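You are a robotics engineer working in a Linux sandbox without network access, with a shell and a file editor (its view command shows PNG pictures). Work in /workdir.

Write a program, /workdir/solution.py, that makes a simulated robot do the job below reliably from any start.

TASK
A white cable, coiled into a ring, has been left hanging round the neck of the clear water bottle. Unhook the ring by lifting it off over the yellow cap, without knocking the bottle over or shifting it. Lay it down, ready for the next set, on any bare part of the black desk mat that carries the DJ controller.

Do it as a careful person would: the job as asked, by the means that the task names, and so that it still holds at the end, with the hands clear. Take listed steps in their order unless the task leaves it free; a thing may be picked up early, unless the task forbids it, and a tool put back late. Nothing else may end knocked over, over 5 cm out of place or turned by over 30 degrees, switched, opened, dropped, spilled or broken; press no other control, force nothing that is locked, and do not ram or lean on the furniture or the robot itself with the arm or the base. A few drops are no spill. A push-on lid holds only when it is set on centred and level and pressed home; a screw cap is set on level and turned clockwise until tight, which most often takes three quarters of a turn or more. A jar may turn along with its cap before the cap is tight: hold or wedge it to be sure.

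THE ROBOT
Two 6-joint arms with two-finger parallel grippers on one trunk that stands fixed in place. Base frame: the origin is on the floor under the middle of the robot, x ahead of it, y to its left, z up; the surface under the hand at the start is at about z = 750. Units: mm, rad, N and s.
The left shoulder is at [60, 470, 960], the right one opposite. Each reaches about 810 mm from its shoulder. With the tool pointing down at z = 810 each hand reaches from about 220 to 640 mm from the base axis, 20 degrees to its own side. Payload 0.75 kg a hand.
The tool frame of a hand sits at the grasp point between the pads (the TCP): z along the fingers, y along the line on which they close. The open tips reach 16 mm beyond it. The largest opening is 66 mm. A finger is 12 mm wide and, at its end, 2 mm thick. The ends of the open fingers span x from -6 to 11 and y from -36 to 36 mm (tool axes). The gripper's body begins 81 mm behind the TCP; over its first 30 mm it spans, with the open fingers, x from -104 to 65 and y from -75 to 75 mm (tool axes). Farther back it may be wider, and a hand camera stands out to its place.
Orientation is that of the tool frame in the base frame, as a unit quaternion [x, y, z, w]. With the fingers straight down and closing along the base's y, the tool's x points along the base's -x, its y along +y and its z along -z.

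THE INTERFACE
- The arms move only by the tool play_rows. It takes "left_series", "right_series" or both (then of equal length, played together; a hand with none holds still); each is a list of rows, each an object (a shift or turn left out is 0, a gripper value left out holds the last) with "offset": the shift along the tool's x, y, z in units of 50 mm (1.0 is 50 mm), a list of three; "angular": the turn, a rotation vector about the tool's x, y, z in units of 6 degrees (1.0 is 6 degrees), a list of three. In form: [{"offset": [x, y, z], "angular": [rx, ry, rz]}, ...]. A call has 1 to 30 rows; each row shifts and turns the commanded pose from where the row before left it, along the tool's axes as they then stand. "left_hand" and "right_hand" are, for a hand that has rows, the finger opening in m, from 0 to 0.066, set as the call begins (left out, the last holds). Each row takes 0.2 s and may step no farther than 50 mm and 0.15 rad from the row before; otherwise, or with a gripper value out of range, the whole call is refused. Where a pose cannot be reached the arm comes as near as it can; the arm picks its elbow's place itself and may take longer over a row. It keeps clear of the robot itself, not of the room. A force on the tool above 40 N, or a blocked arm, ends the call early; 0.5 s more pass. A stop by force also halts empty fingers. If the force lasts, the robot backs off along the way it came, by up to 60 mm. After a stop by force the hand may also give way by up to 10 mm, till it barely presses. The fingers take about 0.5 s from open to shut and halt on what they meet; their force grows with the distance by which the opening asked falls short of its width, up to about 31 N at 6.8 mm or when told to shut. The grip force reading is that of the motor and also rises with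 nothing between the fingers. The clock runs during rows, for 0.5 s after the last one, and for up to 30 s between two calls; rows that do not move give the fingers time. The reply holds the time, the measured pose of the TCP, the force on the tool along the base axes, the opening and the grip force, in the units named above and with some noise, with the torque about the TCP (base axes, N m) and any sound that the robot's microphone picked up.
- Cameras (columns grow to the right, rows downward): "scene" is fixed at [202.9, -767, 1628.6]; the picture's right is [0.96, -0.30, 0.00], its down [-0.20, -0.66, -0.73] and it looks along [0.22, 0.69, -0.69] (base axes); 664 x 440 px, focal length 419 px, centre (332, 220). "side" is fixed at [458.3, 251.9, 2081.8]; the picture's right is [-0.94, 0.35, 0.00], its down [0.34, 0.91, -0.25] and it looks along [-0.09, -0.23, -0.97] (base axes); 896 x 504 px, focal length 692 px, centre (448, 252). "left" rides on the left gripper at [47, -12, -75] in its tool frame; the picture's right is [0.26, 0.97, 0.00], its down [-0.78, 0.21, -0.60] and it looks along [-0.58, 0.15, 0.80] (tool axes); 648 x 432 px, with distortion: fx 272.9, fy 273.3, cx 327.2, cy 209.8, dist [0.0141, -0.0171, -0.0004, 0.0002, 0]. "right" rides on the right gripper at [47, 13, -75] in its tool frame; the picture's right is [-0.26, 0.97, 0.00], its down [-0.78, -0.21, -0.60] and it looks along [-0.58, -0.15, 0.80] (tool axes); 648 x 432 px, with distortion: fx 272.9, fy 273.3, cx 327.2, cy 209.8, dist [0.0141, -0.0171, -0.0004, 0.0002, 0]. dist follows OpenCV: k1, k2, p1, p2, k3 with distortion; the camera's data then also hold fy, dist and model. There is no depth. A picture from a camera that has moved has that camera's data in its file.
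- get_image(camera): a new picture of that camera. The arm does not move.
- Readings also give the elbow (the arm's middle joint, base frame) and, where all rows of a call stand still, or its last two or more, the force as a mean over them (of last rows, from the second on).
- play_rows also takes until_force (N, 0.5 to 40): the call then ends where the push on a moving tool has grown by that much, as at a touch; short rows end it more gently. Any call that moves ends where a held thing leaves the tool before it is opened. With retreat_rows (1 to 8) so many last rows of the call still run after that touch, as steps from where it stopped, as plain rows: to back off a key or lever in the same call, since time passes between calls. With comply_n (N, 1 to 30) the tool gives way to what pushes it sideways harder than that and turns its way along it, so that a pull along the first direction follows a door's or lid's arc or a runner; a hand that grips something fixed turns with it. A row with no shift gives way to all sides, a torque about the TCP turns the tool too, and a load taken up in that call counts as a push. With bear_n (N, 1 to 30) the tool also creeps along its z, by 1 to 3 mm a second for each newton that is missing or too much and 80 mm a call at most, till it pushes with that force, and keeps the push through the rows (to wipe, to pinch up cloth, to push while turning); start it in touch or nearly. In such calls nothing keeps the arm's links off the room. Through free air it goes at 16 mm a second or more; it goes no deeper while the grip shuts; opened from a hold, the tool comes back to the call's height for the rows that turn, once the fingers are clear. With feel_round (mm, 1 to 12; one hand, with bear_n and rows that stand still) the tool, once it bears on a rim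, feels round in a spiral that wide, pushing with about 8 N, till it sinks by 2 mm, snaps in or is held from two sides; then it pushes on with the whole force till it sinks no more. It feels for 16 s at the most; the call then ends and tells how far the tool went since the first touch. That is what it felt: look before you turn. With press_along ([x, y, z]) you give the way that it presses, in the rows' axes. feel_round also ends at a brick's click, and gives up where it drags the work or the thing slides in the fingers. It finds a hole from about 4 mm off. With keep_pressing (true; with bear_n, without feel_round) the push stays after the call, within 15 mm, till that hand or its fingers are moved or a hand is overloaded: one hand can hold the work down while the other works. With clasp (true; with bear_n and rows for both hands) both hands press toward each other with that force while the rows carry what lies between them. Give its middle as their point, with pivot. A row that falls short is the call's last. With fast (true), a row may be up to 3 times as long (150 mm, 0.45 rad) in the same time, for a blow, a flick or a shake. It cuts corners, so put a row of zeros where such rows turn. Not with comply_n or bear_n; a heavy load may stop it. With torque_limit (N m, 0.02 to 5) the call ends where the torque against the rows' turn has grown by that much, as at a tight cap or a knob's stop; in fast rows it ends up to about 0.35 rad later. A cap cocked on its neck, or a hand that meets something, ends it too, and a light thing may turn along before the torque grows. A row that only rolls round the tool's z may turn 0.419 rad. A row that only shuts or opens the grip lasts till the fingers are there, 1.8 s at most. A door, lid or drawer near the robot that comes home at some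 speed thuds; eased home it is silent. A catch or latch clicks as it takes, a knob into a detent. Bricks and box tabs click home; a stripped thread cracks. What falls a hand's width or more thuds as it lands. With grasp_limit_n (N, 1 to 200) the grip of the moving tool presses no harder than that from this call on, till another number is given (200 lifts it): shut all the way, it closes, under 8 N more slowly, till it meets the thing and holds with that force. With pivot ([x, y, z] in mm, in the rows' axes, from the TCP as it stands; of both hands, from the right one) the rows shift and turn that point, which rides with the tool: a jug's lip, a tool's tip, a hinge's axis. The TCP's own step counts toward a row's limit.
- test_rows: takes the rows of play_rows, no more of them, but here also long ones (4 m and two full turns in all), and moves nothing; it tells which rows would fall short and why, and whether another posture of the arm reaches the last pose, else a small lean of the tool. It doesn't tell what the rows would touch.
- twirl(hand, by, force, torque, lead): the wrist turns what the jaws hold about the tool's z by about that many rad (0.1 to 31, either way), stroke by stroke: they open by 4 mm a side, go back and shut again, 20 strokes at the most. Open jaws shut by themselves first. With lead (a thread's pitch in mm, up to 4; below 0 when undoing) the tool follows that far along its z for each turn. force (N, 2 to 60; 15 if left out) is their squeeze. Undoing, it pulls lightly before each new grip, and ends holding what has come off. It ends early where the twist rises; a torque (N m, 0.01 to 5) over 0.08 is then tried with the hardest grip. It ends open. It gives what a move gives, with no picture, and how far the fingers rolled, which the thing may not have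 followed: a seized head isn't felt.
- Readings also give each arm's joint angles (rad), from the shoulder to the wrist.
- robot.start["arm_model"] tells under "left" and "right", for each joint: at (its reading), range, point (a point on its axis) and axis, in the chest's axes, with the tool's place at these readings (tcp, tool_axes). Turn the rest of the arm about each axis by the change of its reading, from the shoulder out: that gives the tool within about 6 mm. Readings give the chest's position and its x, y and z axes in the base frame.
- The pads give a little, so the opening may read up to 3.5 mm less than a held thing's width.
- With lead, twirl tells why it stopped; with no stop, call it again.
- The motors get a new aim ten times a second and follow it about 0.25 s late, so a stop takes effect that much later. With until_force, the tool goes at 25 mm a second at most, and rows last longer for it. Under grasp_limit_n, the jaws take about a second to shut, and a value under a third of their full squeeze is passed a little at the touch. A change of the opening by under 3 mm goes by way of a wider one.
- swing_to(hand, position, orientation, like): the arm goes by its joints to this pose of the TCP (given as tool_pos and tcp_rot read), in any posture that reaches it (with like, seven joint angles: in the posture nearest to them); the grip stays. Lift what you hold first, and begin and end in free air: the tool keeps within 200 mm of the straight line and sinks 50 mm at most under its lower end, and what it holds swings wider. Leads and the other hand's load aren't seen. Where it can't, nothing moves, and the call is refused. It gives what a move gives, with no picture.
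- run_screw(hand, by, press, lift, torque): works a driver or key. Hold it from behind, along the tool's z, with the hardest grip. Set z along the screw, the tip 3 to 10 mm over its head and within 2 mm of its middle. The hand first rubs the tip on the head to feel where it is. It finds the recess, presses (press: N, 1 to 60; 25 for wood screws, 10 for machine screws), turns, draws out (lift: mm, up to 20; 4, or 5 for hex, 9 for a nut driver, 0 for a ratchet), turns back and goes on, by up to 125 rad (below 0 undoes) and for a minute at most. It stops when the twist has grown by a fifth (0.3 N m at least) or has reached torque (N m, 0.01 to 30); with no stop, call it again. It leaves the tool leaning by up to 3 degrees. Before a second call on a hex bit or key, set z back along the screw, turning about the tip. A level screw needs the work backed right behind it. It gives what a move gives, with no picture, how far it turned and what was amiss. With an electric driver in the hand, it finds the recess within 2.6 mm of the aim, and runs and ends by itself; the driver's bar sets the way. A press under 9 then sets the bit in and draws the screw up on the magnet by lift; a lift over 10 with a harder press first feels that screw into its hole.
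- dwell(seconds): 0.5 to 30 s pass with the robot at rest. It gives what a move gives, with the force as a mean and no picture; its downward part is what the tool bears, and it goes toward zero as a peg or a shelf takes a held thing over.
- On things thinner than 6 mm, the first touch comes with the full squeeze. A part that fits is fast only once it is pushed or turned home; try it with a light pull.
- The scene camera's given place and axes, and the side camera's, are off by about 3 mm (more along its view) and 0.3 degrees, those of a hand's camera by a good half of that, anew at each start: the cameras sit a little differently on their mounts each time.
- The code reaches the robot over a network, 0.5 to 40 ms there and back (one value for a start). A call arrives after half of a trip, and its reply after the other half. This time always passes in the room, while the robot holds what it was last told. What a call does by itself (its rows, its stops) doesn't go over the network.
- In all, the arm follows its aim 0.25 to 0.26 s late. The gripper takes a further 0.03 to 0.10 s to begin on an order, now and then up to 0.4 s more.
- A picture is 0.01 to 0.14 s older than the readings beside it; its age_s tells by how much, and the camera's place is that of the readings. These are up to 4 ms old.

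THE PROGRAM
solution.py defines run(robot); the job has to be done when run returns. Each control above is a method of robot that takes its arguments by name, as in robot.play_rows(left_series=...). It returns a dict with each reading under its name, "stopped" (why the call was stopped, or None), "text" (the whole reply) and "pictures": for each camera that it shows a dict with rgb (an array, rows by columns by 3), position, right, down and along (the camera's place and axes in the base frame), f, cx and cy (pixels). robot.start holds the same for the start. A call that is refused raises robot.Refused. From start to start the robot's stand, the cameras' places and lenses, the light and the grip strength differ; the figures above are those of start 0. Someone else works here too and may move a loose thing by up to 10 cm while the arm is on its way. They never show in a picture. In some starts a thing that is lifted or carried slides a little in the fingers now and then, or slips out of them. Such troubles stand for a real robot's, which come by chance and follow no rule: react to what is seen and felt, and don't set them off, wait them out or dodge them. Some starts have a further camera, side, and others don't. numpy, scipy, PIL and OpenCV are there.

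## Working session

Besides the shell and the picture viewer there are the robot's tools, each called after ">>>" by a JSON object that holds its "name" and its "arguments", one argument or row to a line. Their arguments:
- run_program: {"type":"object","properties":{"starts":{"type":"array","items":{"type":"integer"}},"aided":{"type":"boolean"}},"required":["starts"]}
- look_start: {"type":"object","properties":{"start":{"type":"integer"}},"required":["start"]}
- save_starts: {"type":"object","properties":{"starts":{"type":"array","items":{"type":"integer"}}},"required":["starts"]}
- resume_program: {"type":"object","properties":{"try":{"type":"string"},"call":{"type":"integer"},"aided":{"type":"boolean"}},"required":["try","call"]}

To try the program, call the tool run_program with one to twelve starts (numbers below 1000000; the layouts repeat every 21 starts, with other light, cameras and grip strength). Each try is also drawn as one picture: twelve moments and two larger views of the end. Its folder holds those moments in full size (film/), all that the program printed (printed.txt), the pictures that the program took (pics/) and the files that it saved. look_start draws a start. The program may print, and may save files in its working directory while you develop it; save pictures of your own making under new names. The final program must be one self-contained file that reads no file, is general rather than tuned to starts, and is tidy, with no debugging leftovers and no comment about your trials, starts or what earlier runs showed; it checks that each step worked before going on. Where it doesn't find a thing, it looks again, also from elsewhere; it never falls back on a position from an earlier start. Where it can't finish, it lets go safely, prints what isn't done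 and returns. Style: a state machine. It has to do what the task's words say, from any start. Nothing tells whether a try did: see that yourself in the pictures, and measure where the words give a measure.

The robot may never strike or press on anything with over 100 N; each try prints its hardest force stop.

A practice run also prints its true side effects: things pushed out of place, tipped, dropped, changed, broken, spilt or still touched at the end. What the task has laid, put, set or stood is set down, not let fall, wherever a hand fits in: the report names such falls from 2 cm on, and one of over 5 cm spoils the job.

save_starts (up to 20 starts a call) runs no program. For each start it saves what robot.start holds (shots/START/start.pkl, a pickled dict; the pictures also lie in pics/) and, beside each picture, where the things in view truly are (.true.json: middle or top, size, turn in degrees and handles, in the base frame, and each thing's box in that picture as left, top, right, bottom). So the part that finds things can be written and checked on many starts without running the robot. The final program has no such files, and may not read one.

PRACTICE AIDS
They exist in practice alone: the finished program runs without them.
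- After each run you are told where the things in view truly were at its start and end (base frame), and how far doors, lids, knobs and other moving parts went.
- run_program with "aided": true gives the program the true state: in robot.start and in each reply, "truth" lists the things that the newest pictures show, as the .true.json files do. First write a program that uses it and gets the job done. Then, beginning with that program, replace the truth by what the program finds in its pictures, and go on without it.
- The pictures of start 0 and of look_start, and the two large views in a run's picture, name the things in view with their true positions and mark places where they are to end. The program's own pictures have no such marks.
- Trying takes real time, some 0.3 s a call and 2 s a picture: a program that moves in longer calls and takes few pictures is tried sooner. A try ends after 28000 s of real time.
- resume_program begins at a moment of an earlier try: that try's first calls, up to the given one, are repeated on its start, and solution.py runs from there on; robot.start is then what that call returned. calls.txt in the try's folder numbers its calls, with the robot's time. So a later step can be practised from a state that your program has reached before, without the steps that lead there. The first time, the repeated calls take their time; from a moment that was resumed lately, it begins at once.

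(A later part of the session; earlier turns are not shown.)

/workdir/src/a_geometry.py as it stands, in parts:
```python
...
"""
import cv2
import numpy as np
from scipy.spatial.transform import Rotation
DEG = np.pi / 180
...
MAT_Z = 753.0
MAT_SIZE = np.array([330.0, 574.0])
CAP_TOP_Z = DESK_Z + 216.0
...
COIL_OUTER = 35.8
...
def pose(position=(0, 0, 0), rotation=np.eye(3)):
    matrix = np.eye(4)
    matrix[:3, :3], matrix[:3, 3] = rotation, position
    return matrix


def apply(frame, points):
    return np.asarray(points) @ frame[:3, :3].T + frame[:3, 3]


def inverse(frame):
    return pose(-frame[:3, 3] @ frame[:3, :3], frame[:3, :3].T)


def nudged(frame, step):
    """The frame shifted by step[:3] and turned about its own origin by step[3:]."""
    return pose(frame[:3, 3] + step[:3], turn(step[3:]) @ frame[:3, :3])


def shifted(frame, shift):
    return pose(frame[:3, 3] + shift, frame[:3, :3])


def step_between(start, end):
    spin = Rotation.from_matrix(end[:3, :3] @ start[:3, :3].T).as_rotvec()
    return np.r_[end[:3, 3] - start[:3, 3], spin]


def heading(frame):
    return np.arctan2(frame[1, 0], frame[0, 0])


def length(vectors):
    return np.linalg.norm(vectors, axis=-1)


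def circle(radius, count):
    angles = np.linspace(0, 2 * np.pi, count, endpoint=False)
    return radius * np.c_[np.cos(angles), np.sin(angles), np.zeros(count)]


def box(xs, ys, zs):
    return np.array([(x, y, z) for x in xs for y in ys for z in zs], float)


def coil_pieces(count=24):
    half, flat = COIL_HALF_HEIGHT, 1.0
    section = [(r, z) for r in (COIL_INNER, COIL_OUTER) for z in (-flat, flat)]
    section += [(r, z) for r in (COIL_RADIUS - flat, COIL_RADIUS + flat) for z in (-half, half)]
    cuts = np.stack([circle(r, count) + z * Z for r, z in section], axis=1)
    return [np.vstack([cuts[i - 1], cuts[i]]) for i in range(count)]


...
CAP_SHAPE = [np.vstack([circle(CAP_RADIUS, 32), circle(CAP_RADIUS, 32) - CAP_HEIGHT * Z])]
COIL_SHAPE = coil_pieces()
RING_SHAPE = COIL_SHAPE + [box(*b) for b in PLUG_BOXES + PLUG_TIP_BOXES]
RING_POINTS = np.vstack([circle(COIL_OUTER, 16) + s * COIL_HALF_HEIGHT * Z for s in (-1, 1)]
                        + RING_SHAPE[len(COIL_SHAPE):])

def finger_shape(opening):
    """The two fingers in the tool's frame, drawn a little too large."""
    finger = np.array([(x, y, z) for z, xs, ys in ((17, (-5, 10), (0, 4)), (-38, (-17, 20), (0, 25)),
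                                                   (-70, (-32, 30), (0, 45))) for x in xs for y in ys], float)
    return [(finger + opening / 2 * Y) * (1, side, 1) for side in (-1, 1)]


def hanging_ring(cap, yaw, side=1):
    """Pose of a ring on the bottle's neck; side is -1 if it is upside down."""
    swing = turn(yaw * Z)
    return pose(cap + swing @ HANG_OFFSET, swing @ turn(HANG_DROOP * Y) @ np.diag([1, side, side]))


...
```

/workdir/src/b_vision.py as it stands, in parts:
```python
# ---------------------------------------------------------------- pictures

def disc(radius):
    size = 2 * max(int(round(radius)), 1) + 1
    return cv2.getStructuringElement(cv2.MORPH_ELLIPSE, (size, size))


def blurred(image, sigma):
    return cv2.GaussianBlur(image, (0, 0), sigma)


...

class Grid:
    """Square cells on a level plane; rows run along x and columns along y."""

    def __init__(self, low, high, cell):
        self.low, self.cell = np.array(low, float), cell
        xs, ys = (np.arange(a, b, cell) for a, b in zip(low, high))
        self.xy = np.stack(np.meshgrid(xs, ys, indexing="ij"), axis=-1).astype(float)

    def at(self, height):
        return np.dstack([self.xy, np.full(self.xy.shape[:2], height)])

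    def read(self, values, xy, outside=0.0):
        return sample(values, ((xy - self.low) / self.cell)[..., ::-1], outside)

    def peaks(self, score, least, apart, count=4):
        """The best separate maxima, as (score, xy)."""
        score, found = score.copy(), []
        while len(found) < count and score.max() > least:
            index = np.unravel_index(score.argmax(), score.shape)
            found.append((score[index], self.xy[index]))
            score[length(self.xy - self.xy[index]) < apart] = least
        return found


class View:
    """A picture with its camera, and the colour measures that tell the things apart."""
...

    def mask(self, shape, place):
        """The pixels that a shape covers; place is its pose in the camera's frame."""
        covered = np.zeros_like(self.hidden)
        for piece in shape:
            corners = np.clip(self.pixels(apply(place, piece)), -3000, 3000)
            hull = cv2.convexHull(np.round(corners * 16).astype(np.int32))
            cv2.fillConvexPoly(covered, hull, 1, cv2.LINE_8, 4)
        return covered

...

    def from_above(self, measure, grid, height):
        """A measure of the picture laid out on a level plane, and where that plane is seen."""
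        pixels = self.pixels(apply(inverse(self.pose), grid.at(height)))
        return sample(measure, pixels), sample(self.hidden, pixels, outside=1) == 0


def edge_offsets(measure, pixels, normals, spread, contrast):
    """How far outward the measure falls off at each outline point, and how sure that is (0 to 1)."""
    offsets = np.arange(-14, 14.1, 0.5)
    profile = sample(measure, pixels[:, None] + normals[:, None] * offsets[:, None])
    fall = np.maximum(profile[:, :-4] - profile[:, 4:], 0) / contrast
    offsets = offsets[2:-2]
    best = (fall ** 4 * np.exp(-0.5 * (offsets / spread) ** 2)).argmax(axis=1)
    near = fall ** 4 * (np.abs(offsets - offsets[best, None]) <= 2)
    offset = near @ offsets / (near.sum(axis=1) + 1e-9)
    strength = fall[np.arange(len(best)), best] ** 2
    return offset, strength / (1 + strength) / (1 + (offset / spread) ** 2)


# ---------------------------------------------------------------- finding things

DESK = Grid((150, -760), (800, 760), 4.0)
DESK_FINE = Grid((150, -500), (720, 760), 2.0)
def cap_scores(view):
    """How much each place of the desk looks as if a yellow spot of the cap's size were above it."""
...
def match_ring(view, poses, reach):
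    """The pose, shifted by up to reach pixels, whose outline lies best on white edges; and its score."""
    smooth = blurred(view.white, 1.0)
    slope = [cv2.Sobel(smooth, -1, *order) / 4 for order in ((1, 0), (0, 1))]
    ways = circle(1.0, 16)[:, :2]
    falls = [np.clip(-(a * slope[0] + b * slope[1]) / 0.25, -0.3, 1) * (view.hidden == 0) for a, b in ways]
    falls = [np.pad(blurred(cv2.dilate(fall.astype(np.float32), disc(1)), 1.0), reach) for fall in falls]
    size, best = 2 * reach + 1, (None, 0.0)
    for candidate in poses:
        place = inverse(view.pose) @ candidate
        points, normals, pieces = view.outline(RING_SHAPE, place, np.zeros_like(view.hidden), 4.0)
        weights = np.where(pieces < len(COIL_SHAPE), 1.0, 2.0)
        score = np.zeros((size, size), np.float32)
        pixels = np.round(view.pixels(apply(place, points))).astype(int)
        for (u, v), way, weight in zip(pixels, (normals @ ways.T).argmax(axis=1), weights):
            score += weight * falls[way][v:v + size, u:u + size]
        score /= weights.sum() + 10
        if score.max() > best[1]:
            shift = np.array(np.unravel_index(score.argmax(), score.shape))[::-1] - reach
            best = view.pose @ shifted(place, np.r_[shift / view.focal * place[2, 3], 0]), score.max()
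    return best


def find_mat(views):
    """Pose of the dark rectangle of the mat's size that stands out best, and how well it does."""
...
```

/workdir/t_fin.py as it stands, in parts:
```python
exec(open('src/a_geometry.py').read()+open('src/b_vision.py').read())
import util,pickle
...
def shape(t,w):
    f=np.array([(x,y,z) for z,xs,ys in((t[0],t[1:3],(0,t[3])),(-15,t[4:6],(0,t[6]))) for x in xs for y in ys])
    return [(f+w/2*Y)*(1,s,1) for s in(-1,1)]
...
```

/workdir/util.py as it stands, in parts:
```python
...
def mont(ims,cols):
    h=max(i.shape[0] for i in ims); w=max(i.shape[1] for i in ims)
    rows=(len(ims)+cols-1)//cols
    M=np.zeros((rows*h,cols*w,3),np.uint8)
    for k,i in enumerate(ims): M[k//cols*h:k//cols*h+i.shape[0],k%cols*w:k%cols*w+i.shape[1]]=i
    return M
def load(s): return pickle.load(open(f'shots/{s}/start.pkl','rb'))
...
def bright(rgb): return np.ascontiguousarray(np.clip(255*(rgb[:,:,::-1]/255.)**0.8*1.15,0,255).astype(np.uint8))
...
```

View /workdir/m.png

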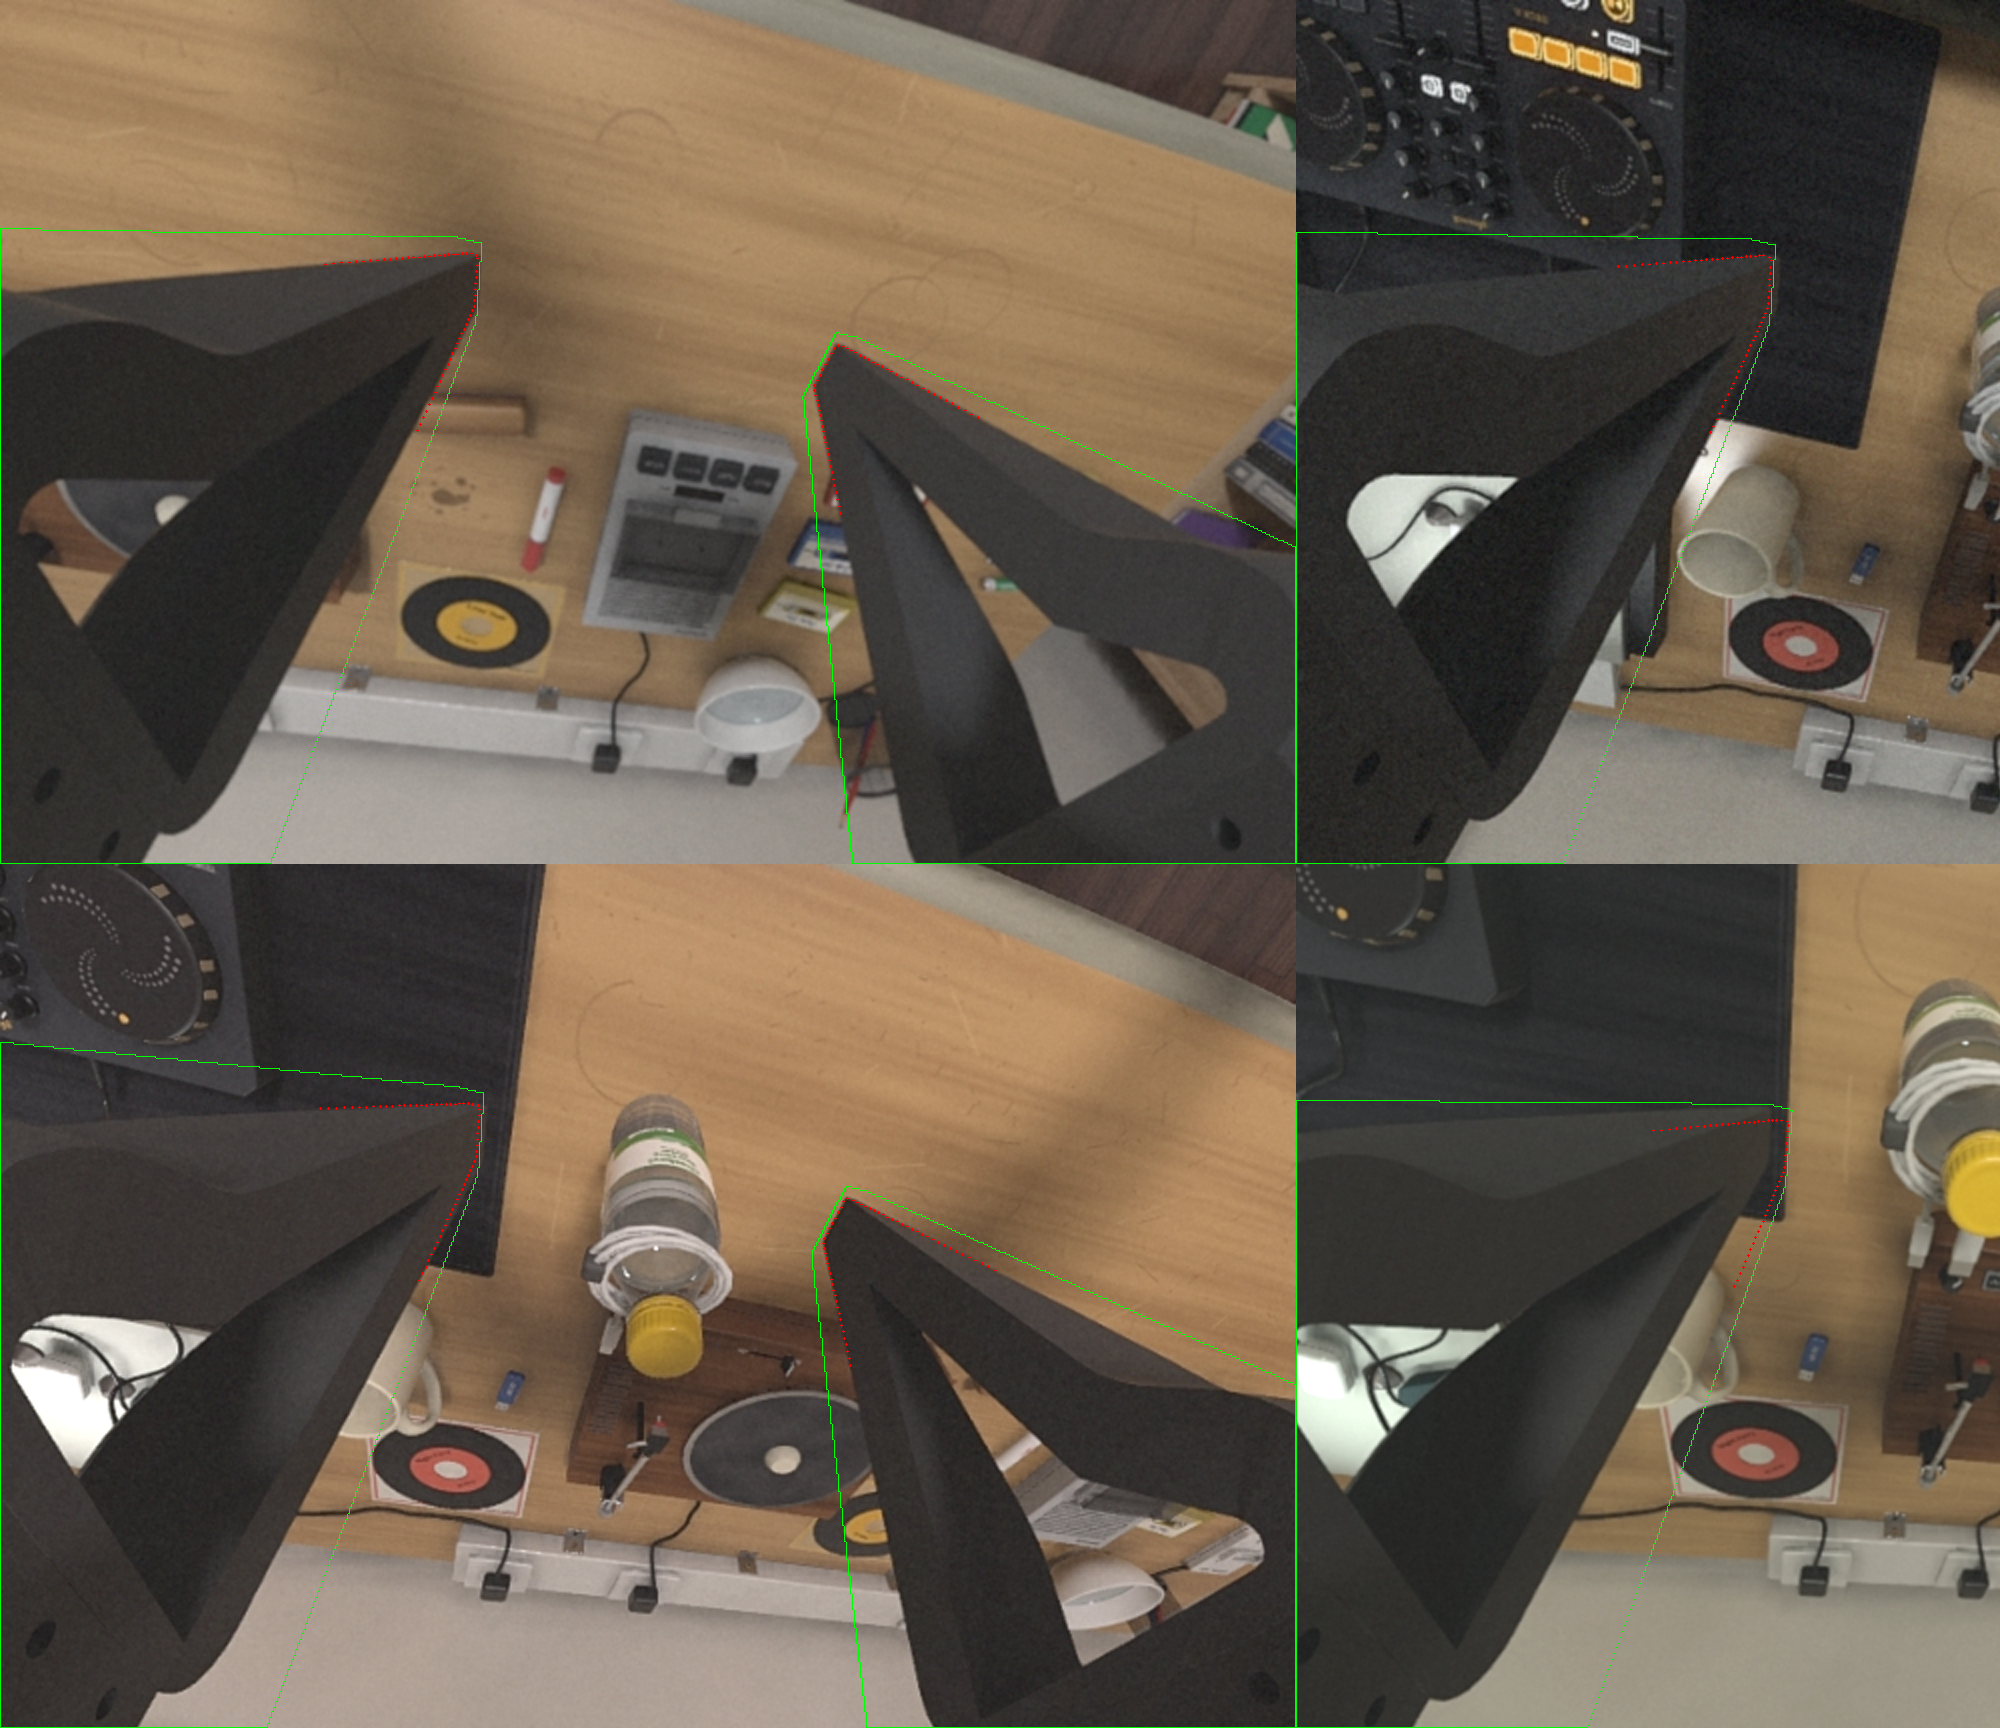

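```bash
cd /workdir && cat > t_bare.py <<'E'
import sys,time
exec(open('src/a_geometry.py').read()+open('src/b_vision.py').read())
import util
B={0:(420,200),1:(370,100),2:(370,150)}
ims=[]
G=Grid((-185,-100),(185,310),3.)
for s in range(0,40):
    st=util.load(s); v=View(st['pictures']['scene']); m=pose((B[s%3][0]-6,B[s%3][1]-387,MAT_Z))
    v.pose=inverse(m)@v.pose
    l,seen=v.from_above(v.light,G,0.); l=blurred(l,1.0)
    ins=np.all(abs(G.xy)<MAT_SIZE/2-10,axis=-1); base=np.percentile(l[ins],30)
    g=length(np.dstack([cv2.Sobel(l,-1,1,0),cv2.Sobel(l,-1,0,1)]))/8
    a=np.clip(100+(l-base)*200,0,255).astype(np.uint8); b=np.clip(g*255/0.08,0,255).astype(np.uint8)
    im=np.hstack([a[::-1,::-1],b[::-1,::-1]]); cv2.putText(im,str(s),(5,15),0,0.5,0,2); ims.append(im)
cv2.imwrite('m.png',cv2.resize(util.mont(ims,5),None,fx=1.4,fy=1.4))
E
python t_bare.py
```

```text
Traceback (most recent call last):
  File "/workdir/t_bare.py", line 15, in <module>
    cv2.imwrite('m.png',cv2.resize(util.mont(ims,5),None,fx=1.4,fy=1.4))
                                   ~~~~~~~~~^^^^^^^
  File "/workdir/util.py", line 6, in mont
    for k,i in enumerate(ims): M[k//cols*h:k//cols*h+i.shape[0],k%cols*w:k%cols*w+i.shape[1]]=i
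                               ~^^^^^^^^^^^^^^^^^^^^^^^^^^^^^^^^^^^^^^^^^^^^^^^^^^^^^^^^^^^^^
ValueError: could not broadcast input array from shape (124,274) into shape (124,274,3)
```

View /workdir/m.png

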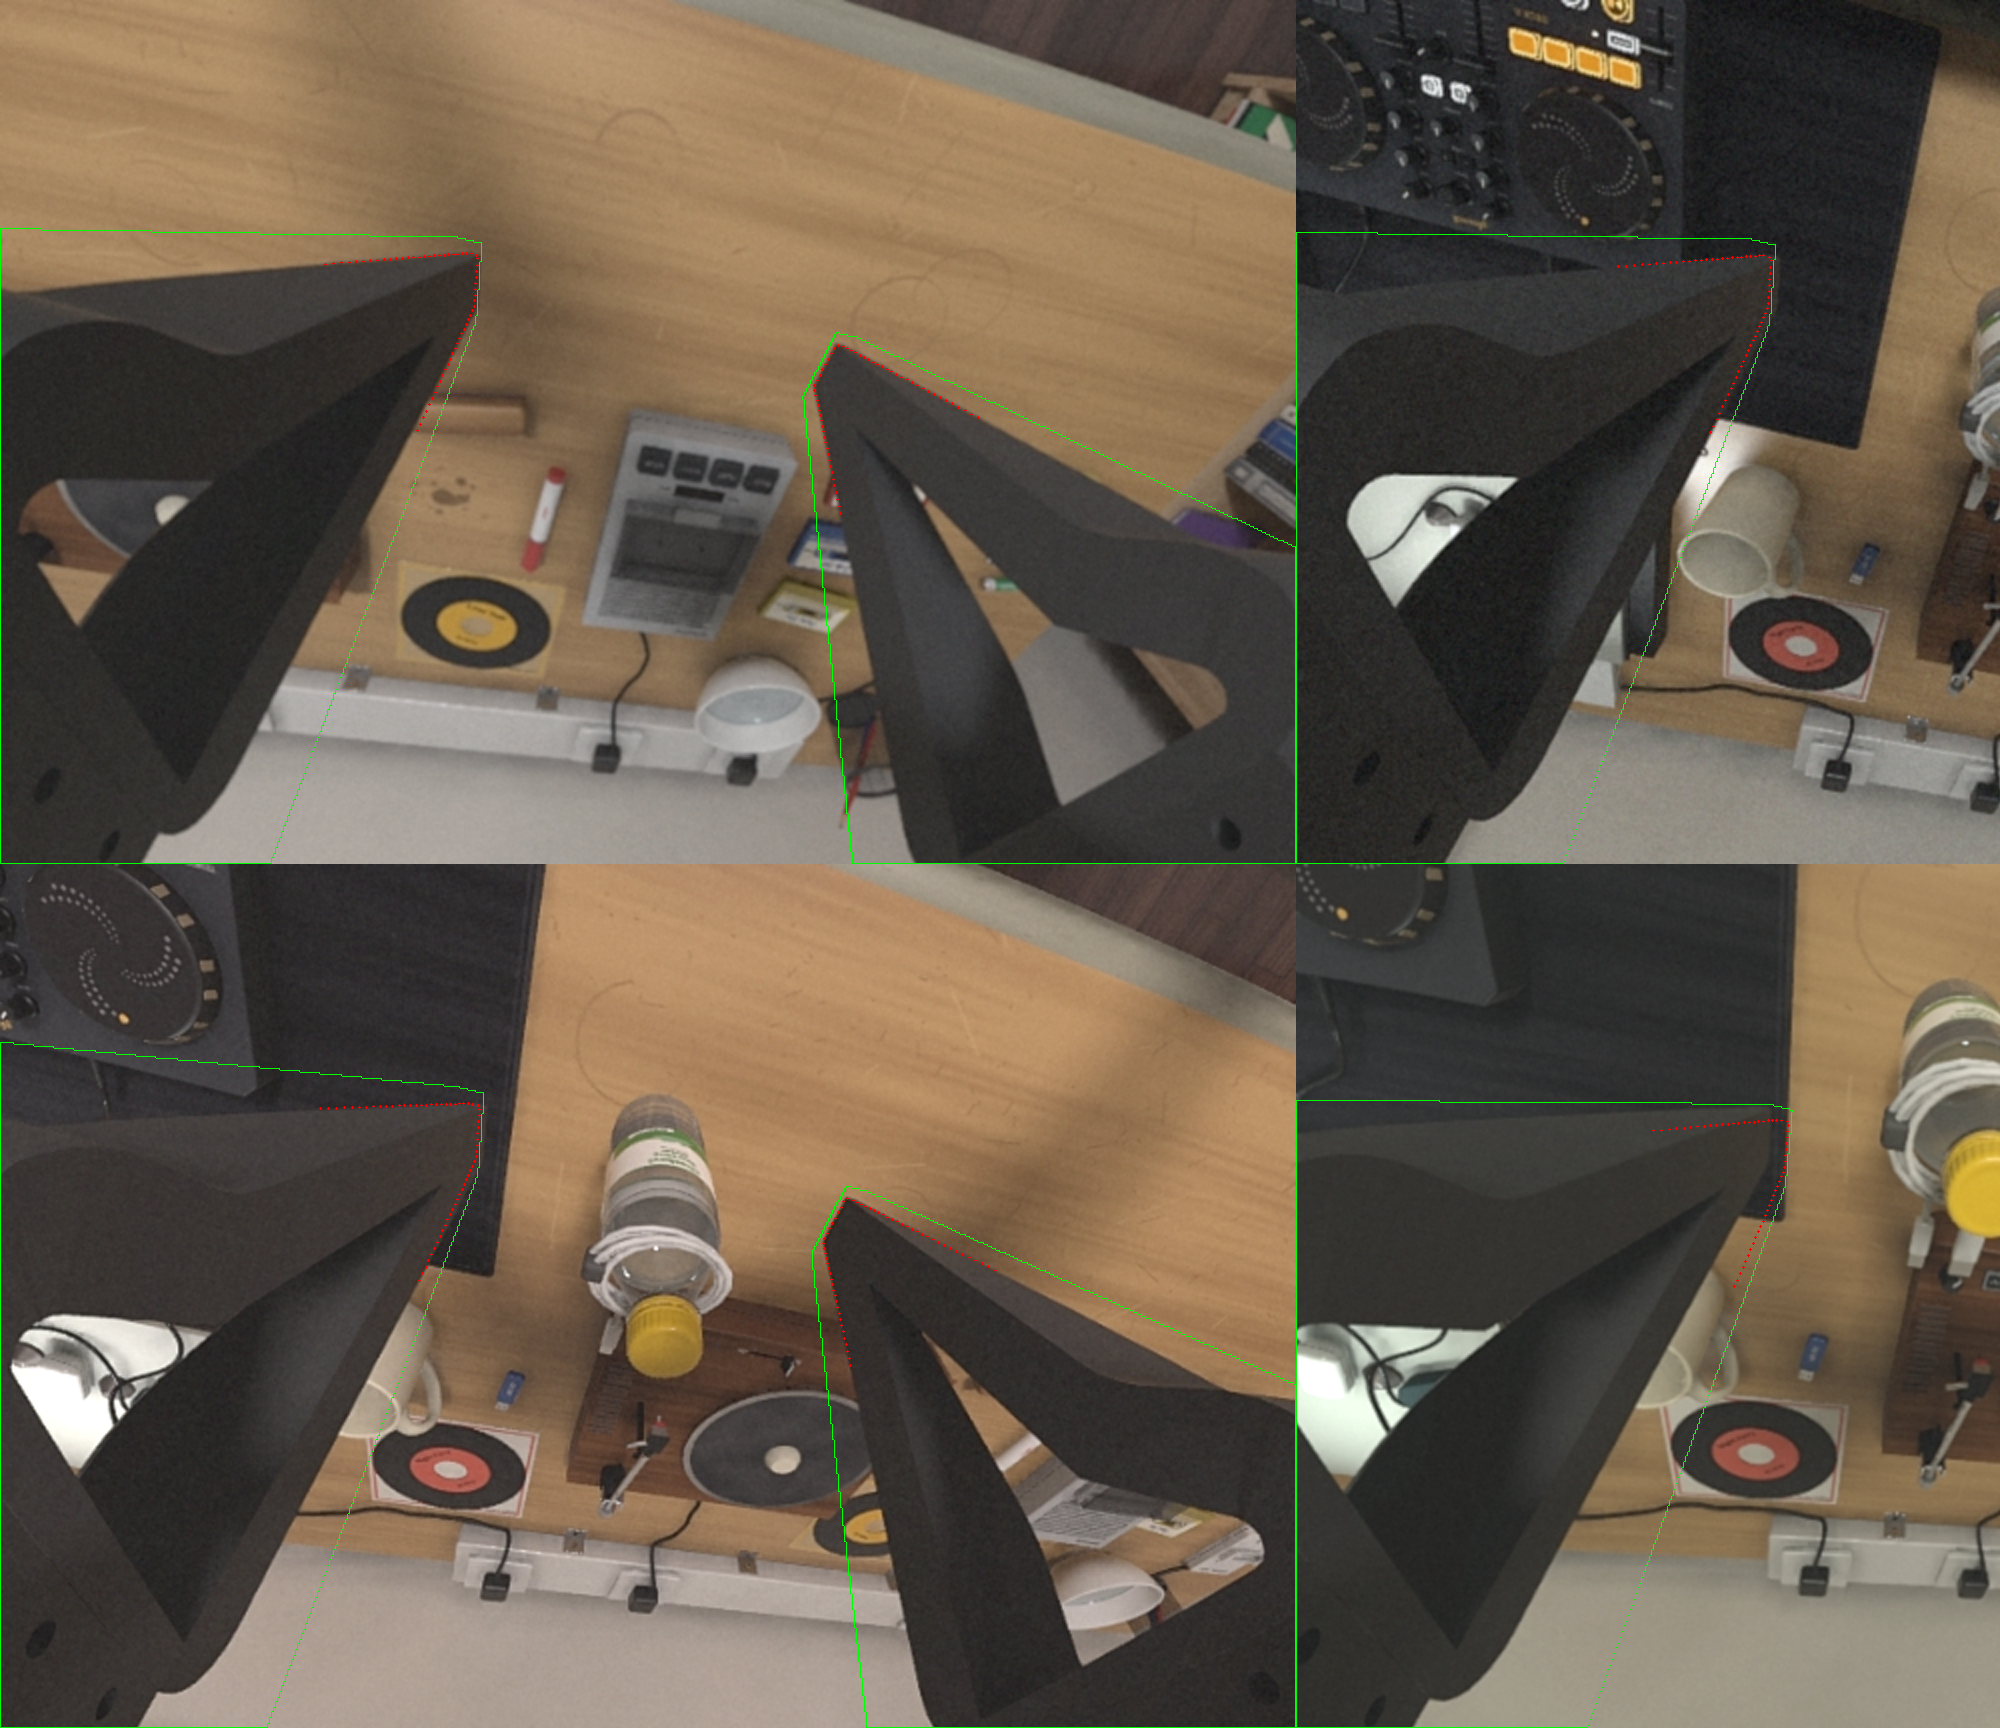

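```bash
cd /workdir && sed -i 's/ims.append(im)$/ims.append(np.dstack([im]*3))/' t_bare.py && rm m.png && python t_bare.py && ls -la m.png
```

```text
-rw-r--r-- 1 agent agent 3894014 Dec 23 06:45 m.png
```

View /workdir/m.png

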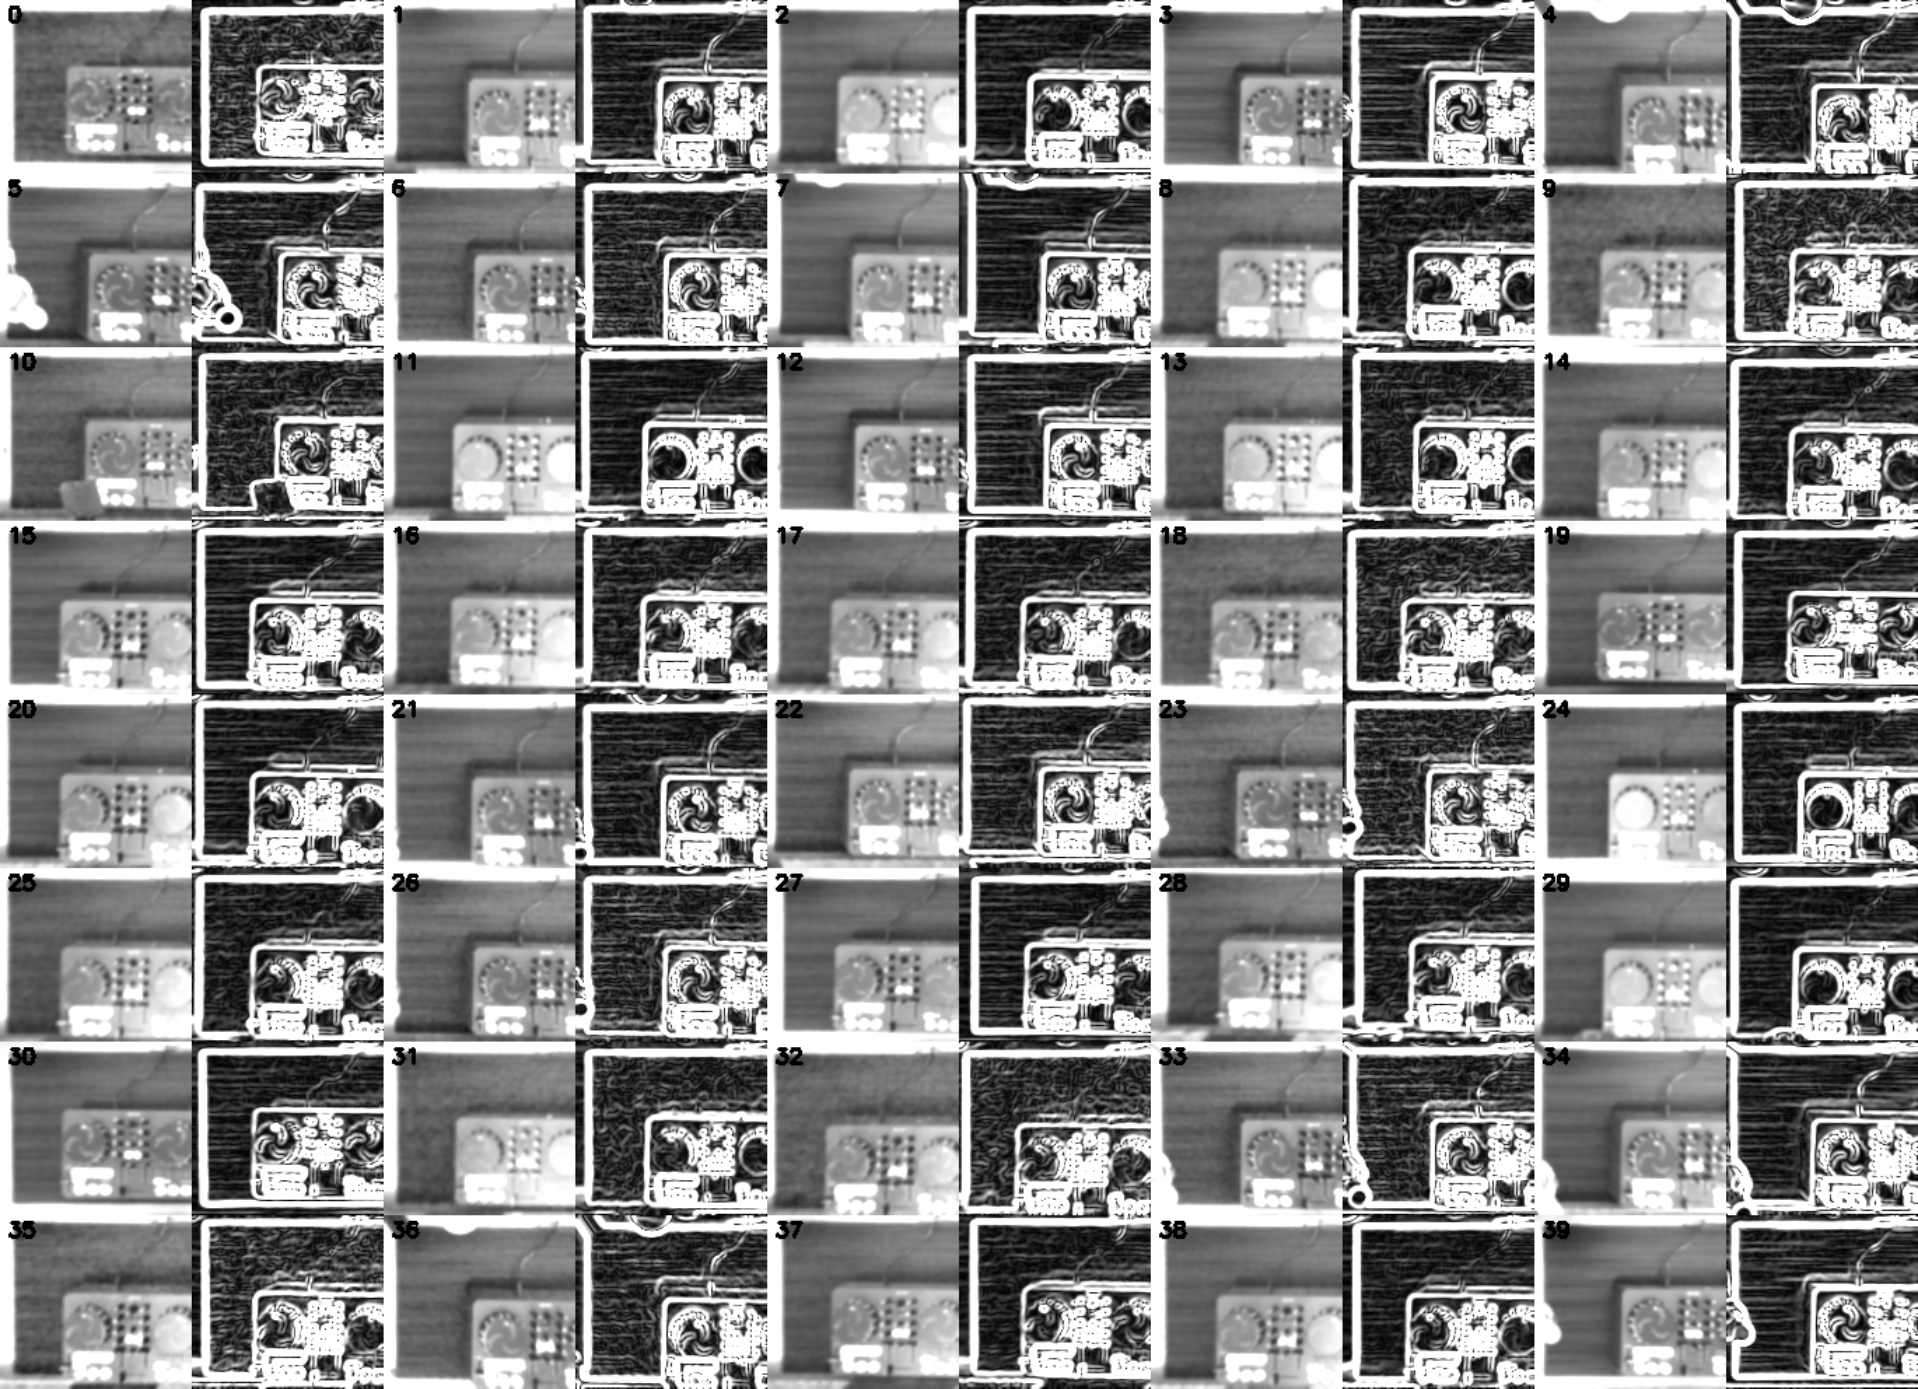

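```bash
cd /workdir && python - <<'E'
import re
g=open('src/a_geometry.py').read()
a=g.index('def finger_shape'); b=g.index('def hanging_ring')
g=g[:a]+'''def finger_shape(opening, reach):
    """The two wedge-shaped fingers in the tool's frame, from their tips back by reach."""
    tip = box((-1.1, 8.6), (0, 1.5), [15.0])
    root = tip + reach * box((-0.2, 0.235), (0, 0.33), [-1.0])
    return [(np.vstack([tip, root]) + opening / 2 * Y) * (1, side, 1) for side in (-1, 1)]


'''+g[b:]
g=g.replace('''COIL_SHAPE = coil_pieces()''','''MAT_SHAPE = [box(*np.outer(MAT_SIZE / 2, (-1, 1)), [0])]
COIL_SHAPE = coil_pieces()''')
open('src/a_geometry.py','w').write(g)

v=open('src/b_vision.py').read()
# outlines: clip at the camera, so that large shapes work too
a=v.index('    def mask(self'); b=v.index('    def from_above')
v=v[:a]+'''    def mask(self, shape, place, grow=0):
        """The pixels that a shape covers; place is its pose in the camera's frame."""
        covered = np.zeros_like(self.hidden)
        for piece in shape:
            corners = np.clip(self.pixels(apply(place, piece)), -3000, 3000)
            hull = cv2.convexHull(np.round(corners * 16).astype(np.int32))
            cv2.fillConvexPoly(covered, hull, 1, cv2.LINE_8, 4)
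        return cv2.dilate(covered, disc(grow)) if grow else covered

    def shows(self, pixels, hidden):
        """Which of the pixels lie in the picture and are not hidden."""
        pixels = np.round(pixels).astype(int)
        shown = np.all((pixels > 3) & (pixels < np.array(hidden.shape[::-1]) - 4), axis=1)
        shown[shown] = hidden[pixels[shown, 1], pixels[shown, 0]] == 0
        return shown

    def outline(self, shape, place, hidden, spacing=3.0):
        """The visible points of a shape's outline, and their outward normals in the picture."""
        hulls = []
        for piece in shape:
            corners = self.pixels(apply(place, piece)).astype(np.float32)
            hulls.append(piece[cv2.convexHull(corners, returnPoints=False).ravel()])
        starts, ends = np.vstack(hulls), np.vstack([np.roll(hull, -1, axis=0) for hull in hulls])
        along = self.pixels(apply(place, ends)) - self.pixels(apply(place, starts))
        spans = np.clip(length(along), 1e-6, 300)
        reached = np.cumsum(spans)
        marks = np.arange(spacing / 2, reached[-1], spacing)
        edge = np.searchsorted(reached, marks)
        points = ends[edge] + ((reached[edge] - marks) / spans[edge])[:, None] * (starts - ends)[edge]
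        normals = outward(along[edge])
        shown = self.shows(self.pixels(apply(place, points)) + 2 * normals, hidden | self.mask(shape, place))
        return points[shown], normals[shown]

    def border(self, corners, place, hidden, spacing=12.0):
        """Like outline, for a large flat shape that is seen from above and only in part."""
        sides = list(zip(corners, np.roll(corners, -1, axis=0)))
        lines = [np.linspace(a, b, int(length(b - a) / spacing)) for a, b in sides]
        points, onward = np.vstack([line[:-1] for line in lines]), np.vstack([line[1:] for line in lines])
        spots = apply(place, points)
        normals = outward(self.pixels(apply(place, onward)) - self.pixels(spots))
        shown = (spots[:, 2] > 0.55 * length(spots)) & self.shows(self.pixels(spots), hidden)
        return points[shown], normals[shown]

'''+v[b:]
v=v.replace('''class Grid:''','''def outward(along):
    """Unit normals of the edges of an outline that runs clockwise in the picture."""
    return along[:, ::-1] * (1, -1) / np.maximum(length(along), 1e-6)[:, None]


class Grid:''')
v=v.replace("offsets = np.arange(-14, 14.1, 0.5)","offsets = np.arange(-4 * round(spread) - 10, 4 * round(spread) + 11) / 2")
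v=v.replace('''points, normals, pieces = view.outline(RING_SHAPE, place, np.zeros_like(view.hidden), 4.0)
        weights = np.where(pieces < len(COIL_SHAPE), 1.0, 2.0)''','''points, normals = view.outline(RING_SHAPE, place, view.hidden, 4.0)
        weights = np.where(points[:, 0] > COIL_OUTER + 1, 2.0, 1.0)''')
v=v.replace('''# ---------------------------------------------------------------- finding things''','''@dataclass
class Figure:
    """Something whose edges are sought in a picture."""
    trace: Callable  # its place in the camera's frame -> outline points and normals
    place: Callable  # the unknowns -> its place in the camera's frame
    measure: np.ndarray  # higher on the thing than beside it
    contrast: float
    spread: float  # how many pixels off it may be at first
    weight: float


def fit_figures(view, figures, covariance, start, rounds=10):
    """Gauss-Newton fit of the figures to their edges, for unknowns with zero mean and this covariance.

    Gives the unknowns, their new covariance and for each figure the share of its outline found.
    """
    prior = np.linalg.inv(covariance)
    state, found = start.copy(), {}
    for left in np.linspace(1, 0, rounds):
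        normal, pull = prior.copy(), -prior @ state
        for name, figure in figures.items():
            place = figure.place(state)
            points, normals = figure.trace(place)
            found[name] = 0.0
            if len(points) == 0:
                continue
            pixels = view.pixels(apply(place, points))
            spread = 1.5 * (figure.spread / 1.5) ** left
            offset, trust = edge_offsets(figure.measure, pixels, normals, spread, figure.contrast)
            probes = [view.pixels(apply(figure.place(state + probe), points)) for probe in 1e-4 * np.eye(len(state))]
            slopes = ((np.array(probes) - pixels) * normals).sum(axis=-1) / 1e-4
            normal += (slopes * trust * figure.weight) @ slopes.T
            pull += slopes @ (trust * figure.weight * offset)
            found[name] = trust.sum() / (len(trust) + 5)
        state += np.linalg.solve(normal, pull)
    return state, np.linalg.inv(normal), found


# ---------------------------------------------------------------- finding things''')
v+='''def bare_margins(views, mat):
    """For each place of the desk, how far around it there is nothing but bare mat."""
    on_mat = np.all(np.abs(apply(inverse(mat), DESK.at(MAT_Z))[..., :2]) < MAT_SIZE / 2, axis=-1)
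    margins = []
    for view in views:
        light, seen = view.from_above(view.light, DESK, MAT_Z)
        light = blurred(light, 3.0 / DESK.cell)
        steep = length(np.dstack(np.gradient(light, DESK.cell))) > 0.015
        bare = on_mat & seen & ~steep & (light < np.percentile(light[on_mat], 30) + 0.5)
        margins.append(cv2.distanceTransform(bare.astype(np.uint8), cv2.DIST_L2, 5) * DESK.cell)
    return np.mean(margins, axis=0)


'''
open('src/b_vision.py','w').write(v)
g=open('src/a_geometry.py').read()
g=g.replace("MAT_SHAPE = [box(*np.outer(MAT_SIZE / 2, (-1, 1)), [0])]\n","")
g=g.replace("RING_POINTS =","MAT_CORNERS = np.array([(1, 1, 0), (1, -1, 0), (-1, -1, 0), (-1, 1, 0)]) * np.r_[MAT_SIZE / 2, 0]\nRING_POINTS =")
g=g.replace("import cv2\n","from dataclasses import dataclass\nfrom enum import Enum, auto\nfrom typing import Callable\n\nimport cv2\n")
open('src/a_geometry.py','w').write(g)
E
cat > src/c_tracker.py <<'E'
# ---------------------------------------------------------------- tracking

class Tracker:
    """Kalman filter that follows the things through the hand camera's pictures.

    It also estimates how far the hand truly lies from where its motors read it. While the ring is
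    held, its pose is kept in the tool's frame.
    """
    HAND, CAP, RING, MAT = slice(0, 6), slice(6, 9), slice(9, 15), slice(15, 18)

    def __init__(self, reading, view):
        self.reading = reading
        self.mount = inverse(view.pose) @ reading  # the tool in the camera's frame
        self.mount_shift = np.zeros(3)
        self.error = np.zeros(6)
        self.cap = self.ring = self.mat = None
        self.held = False
        self.covariance = np.eye(18)
        self.forget(self.HAND, [6] * 3 + [3.5 * DEG] * 3)

    def forget(self, part, sigmas):
        self.covariance[part] = self.covariance[:, part] = 0
        self.loosen(part, sigmas)

    def loosen(self, part, sigmas):
        self.covariance[part, part] += np.diag(np.square(sigmas))

    @property
    def hand(self):
        return nudged(self.reading, self.error)

    @property
    def ring_pose(self):
        return self.hand @ self.ring if self.held else self.ring

    def as_read(self, hand):
        """What the motors will read when the hand truly has this pose."""
        return nudged(hand, -self.error)

    def tool_place(self):
        return shifted(self.mount, self.mount_shift)

    def moved(self, reading):
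        step = step_between(self.reading, reading)
        way = length(step[:3]) + 150 * length(step[3:])
        self.reading = reading
        self.loosen(self.HAND, [min(0.07 * way, 4)] * 3 + [min(0.02 * way, 0.8) * DEG] * 3)

    def adopt(self, view, opening):
        """Give a view of the hand camera its best known pose, and mark where the fingers hide it."""
        self.moved(view.pose @ self.mount)
        view.pose = self.hand @ inverse(self.tool_place())
        view.hidden = view.mask(finger_shape(opening, 75), self.tool_place(), grow=4)

    def calibrate(self, view, opening):
        """Find how the camera sits on its mount from where it shows the fingertips."""
        tips = finger_shape(opening, 30)
        figure = Figure(lambda place: view.outline(tips, place, np.zeros_like(view.hidden)),
                        lambda shift: shifted(self.mount, shift), -view.light, 0.5, 7.0, 0.2)
        shift, _, found = fit_figures(view, {"tips": figure}, 1.5 ** 2 * np.eye(3), np.zeros(3))
        if found["tips"] > 0.55:
            self.mount_shift = shift
        return found["tips"]

    def set_mat(self, mat):
        self.mat = mat
        self.forget(self.MAT, [7, 7, 0.8 * DEG])

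    def set_cap(self, place):
        self.cap = np.r_[place, CAP_TOP_Z]
        self.forget(self.CAP, [30, 30, 1])

    def set_hanging_ring(self, ring):
        self.ring, self.held = ring, False
        self.forget(self.RING, [2.5] * 3 + [3 * DEG, 3 * DEG, 10 * DEG])
        tie = np.eye(18)
        tie[self.RING.start:self.RING.start + 3, self.CAP] = np.eye(3)
        self.covariance = tie @ self.covariance @ tie.T

    def set_lying_ring(self, ring):
        self.ring, self.held = ring, False
        self.forget(self.RING, [20, 20, 6, 6 * DEG, 6 * DEG, 10 * DEG])

    def take_ring(self):
        self.ring, self.held = inverse(self.hand) @ self.ring, True
        self.forget(self.RING, [2] * 3 + [3 * DEG] * 3)

    def mat_after(self, step):
        return nudged(self.mat, np.r_[step[:2], 0, 0, 0, step[2]])

    def figures(self, view, start):
        def from_base(state):
            return self.tool_place() @ inverse(nudged(self.reading, self.error + state[self.HAND]))

        def cap(state):
            return from_base(state) @ pose(self.cap + state[self.CAP])

        def ring(state):
            return (self.tool_place() if self.held else from_base(state)) @ nudged(self.ring, state[self.RING])

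        def mat(state):
            return from_base(state) @ self.mat_after(state[self.MAT])

        def covered(shape, place, thing):
            ahead = thing is not None and place(start)[2, 3] > 40
            return ahead, view.hidden | view.mask(shape, place(start), grow=3) if ahead else view.hidden

        cap_ahead, by_cap = covered(CAP_SHAPE, cap, self.cap)
        ring_ahead, by_ring = covered(RING_SHAPE, ring, self.ring)
        figures = {"mat": Figure(lambda place: view.border(MAT_CORNERS, place, by_cap | by_ring),
                                 mat, -view.light, 0.6, 20.0, 0.03)}
        if cap_ahead:
            figures["cap"] = Figure(lambda place: view.outline(CAP_SHAPE, place, by_ring),
                                    cap, view.yellow, 0.3, 7.0, 0.15)
        if ring_ahead:
            figures["ring"] = Figure(lambda place: view.outline(RING_SHAPE, place, by_cap),
                                     ring, view.white, 0.15, 4.0, 0.08)
        return figures

    def update(self, view, seen_ring=None):
        """Fit the things to an adopted view; seen_ring is where the ring was roughly seen in it."""
        self.loosen(self.HAND, [0.5] * 3 + [0.2 * DEG] * 3)
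        self.loosen(self.CAP, [0.4, 0.4, 0.1])
        self.loosen(self.RING, [1.5] * 3 + [2 * DEG] * 3 if self.held else [0.3] * 3 + [0.3 * DEG] * 3)
        start = np.zeros(18)
        if seen_ring is not None:
            seen = inverse(self.hand) @ seen_ring if self.held else seen_ring
            miss = step_between(self.ring, seen)
            if self.held:
                start[self.RING] = miss
            else:
                start[:3] = -miss[:3]
        state, self.covariance, found = fit_figures(view, self.figures(view, start), self.covariance, start)
        self.error = self.error + state[self.HAND]
        self.mat = self.mat_after(state[self.MAT])
        if self.cap is not None:
            self.cap = self.cap + state[self.CAP]
        if self.ring is not None:
            self.ring = nudged(self.ring, state[self.RING])
        view.pose = self.hand @ inverse(self.tool_place())
        return found


E
cat > t_track.py <<'E'
import time,pickle
exec(''.join(open('src/'+f).read() for f in('a_geometry.py','b_vision.py','c_tracker.py')))
import util
np.set_printoptions(suppress=True,precision=1,linewidth=220)
L=pickle.load(open('runs/004_start2/log.pkl','rb')); st=L[0]
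def tool(r): return pose(r['left_tool_pos'],Rotation.from_quat(r['left_tcp_rot']).as_matrix())
def eul(T): return Rotation.from_matrix(T[:3,:3]).as_euler('ZYX',degrees=True)
T=Tracker(tool(st),View(st['pictures']['left']))
T.set_mat(find_mat([View(st['pictures']['scene'])])[0]); first=True; ims=[]
for d in L[1:]:
    if 'left' not in d.get('pictures',{}): continue
    t0=time.time(); v=View(d['pictures']['left']); w=d['read']['left_width']
    if first: print('calib',T.calibrate(v,w),T.mount_shift)
    if d['tag']=='f_left': T.moved(tool(d['read'])); T.take_ring()
    T.adopt(v,w)
    if first:
        pk=DESK_FINE.peaks(cap_scores(v),.2,40); print(pk); T.set_cap(pk[0][1]); print(T.update(v))
        r,sc=match_ring(v,[hanging_ring(T.cap,a*DEG,s) for a in range(0,360,8) for s in(1,-1)],16); print(sc,eul(r),r[:3,3])
        T.set_hanging_ring(hanging_ring(T.cap,heading(r),np.sign(r[2,2]))); T.update(v,r); first=False
    r,sc=match_ring(v,[T.ring_pose],20); f=T.update(v,r)
    tr={t['name']:t for t in (d['truth']['things'] if isinstance(d['truth'],dict) else d['truth'])}
    print(d['tag'],'%.2f'%sc,{k:round(float(x),2) for k,x in f.items()},'err',T.error[:3],T.error[3:]/DEG,'cap',T.cap,'ring',T.ring_pose[:3,3],eul(T.ring_pose),'mat',T.mat[:2,3],'true',tr['coiled cable']['centre'],apply(T.ring_pose,[24,0,-1]),'%.1fs'%(time.time()-t0))
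    im=util.bright(d['pictures']['left']['rgb'])
    for n,fg in T.figures(v,np.zeros(18)).items():
        pl=fg.place(np.zeros(18)); P,N=fg.trace(pl)
        for u,nn in zip(v.pixels(apply(pl,P)),N):
            cv2.circle(im,tuple(np.round(u).astype(int)),1,(0,0,255),-1)
            if n=='mat': cv2.line(im,tuple(np.round(u).astype(int)),tuple(np.round(u+8*nn).astype(int)),(0,255,0))
    ims.append(im)
cv2.imwrite('m.png',util.mont([ims[i] for i in(0,3,5,7,10,14)],3))
E
python t_track.py
```

```text
calib 0.16107955177992786 [0. 0. 0.]
[]Traceback (most recent call last):
  File "/workdir/t_track.py", line 17, in <module>
    pk=DESK_FINE.peaks(cap_scores(v),.2,40); print(pk); T.set_cap(pk[0][1]); print(T.update(v))
                                                                  ~~^^^
IndexError: list index out of range
```

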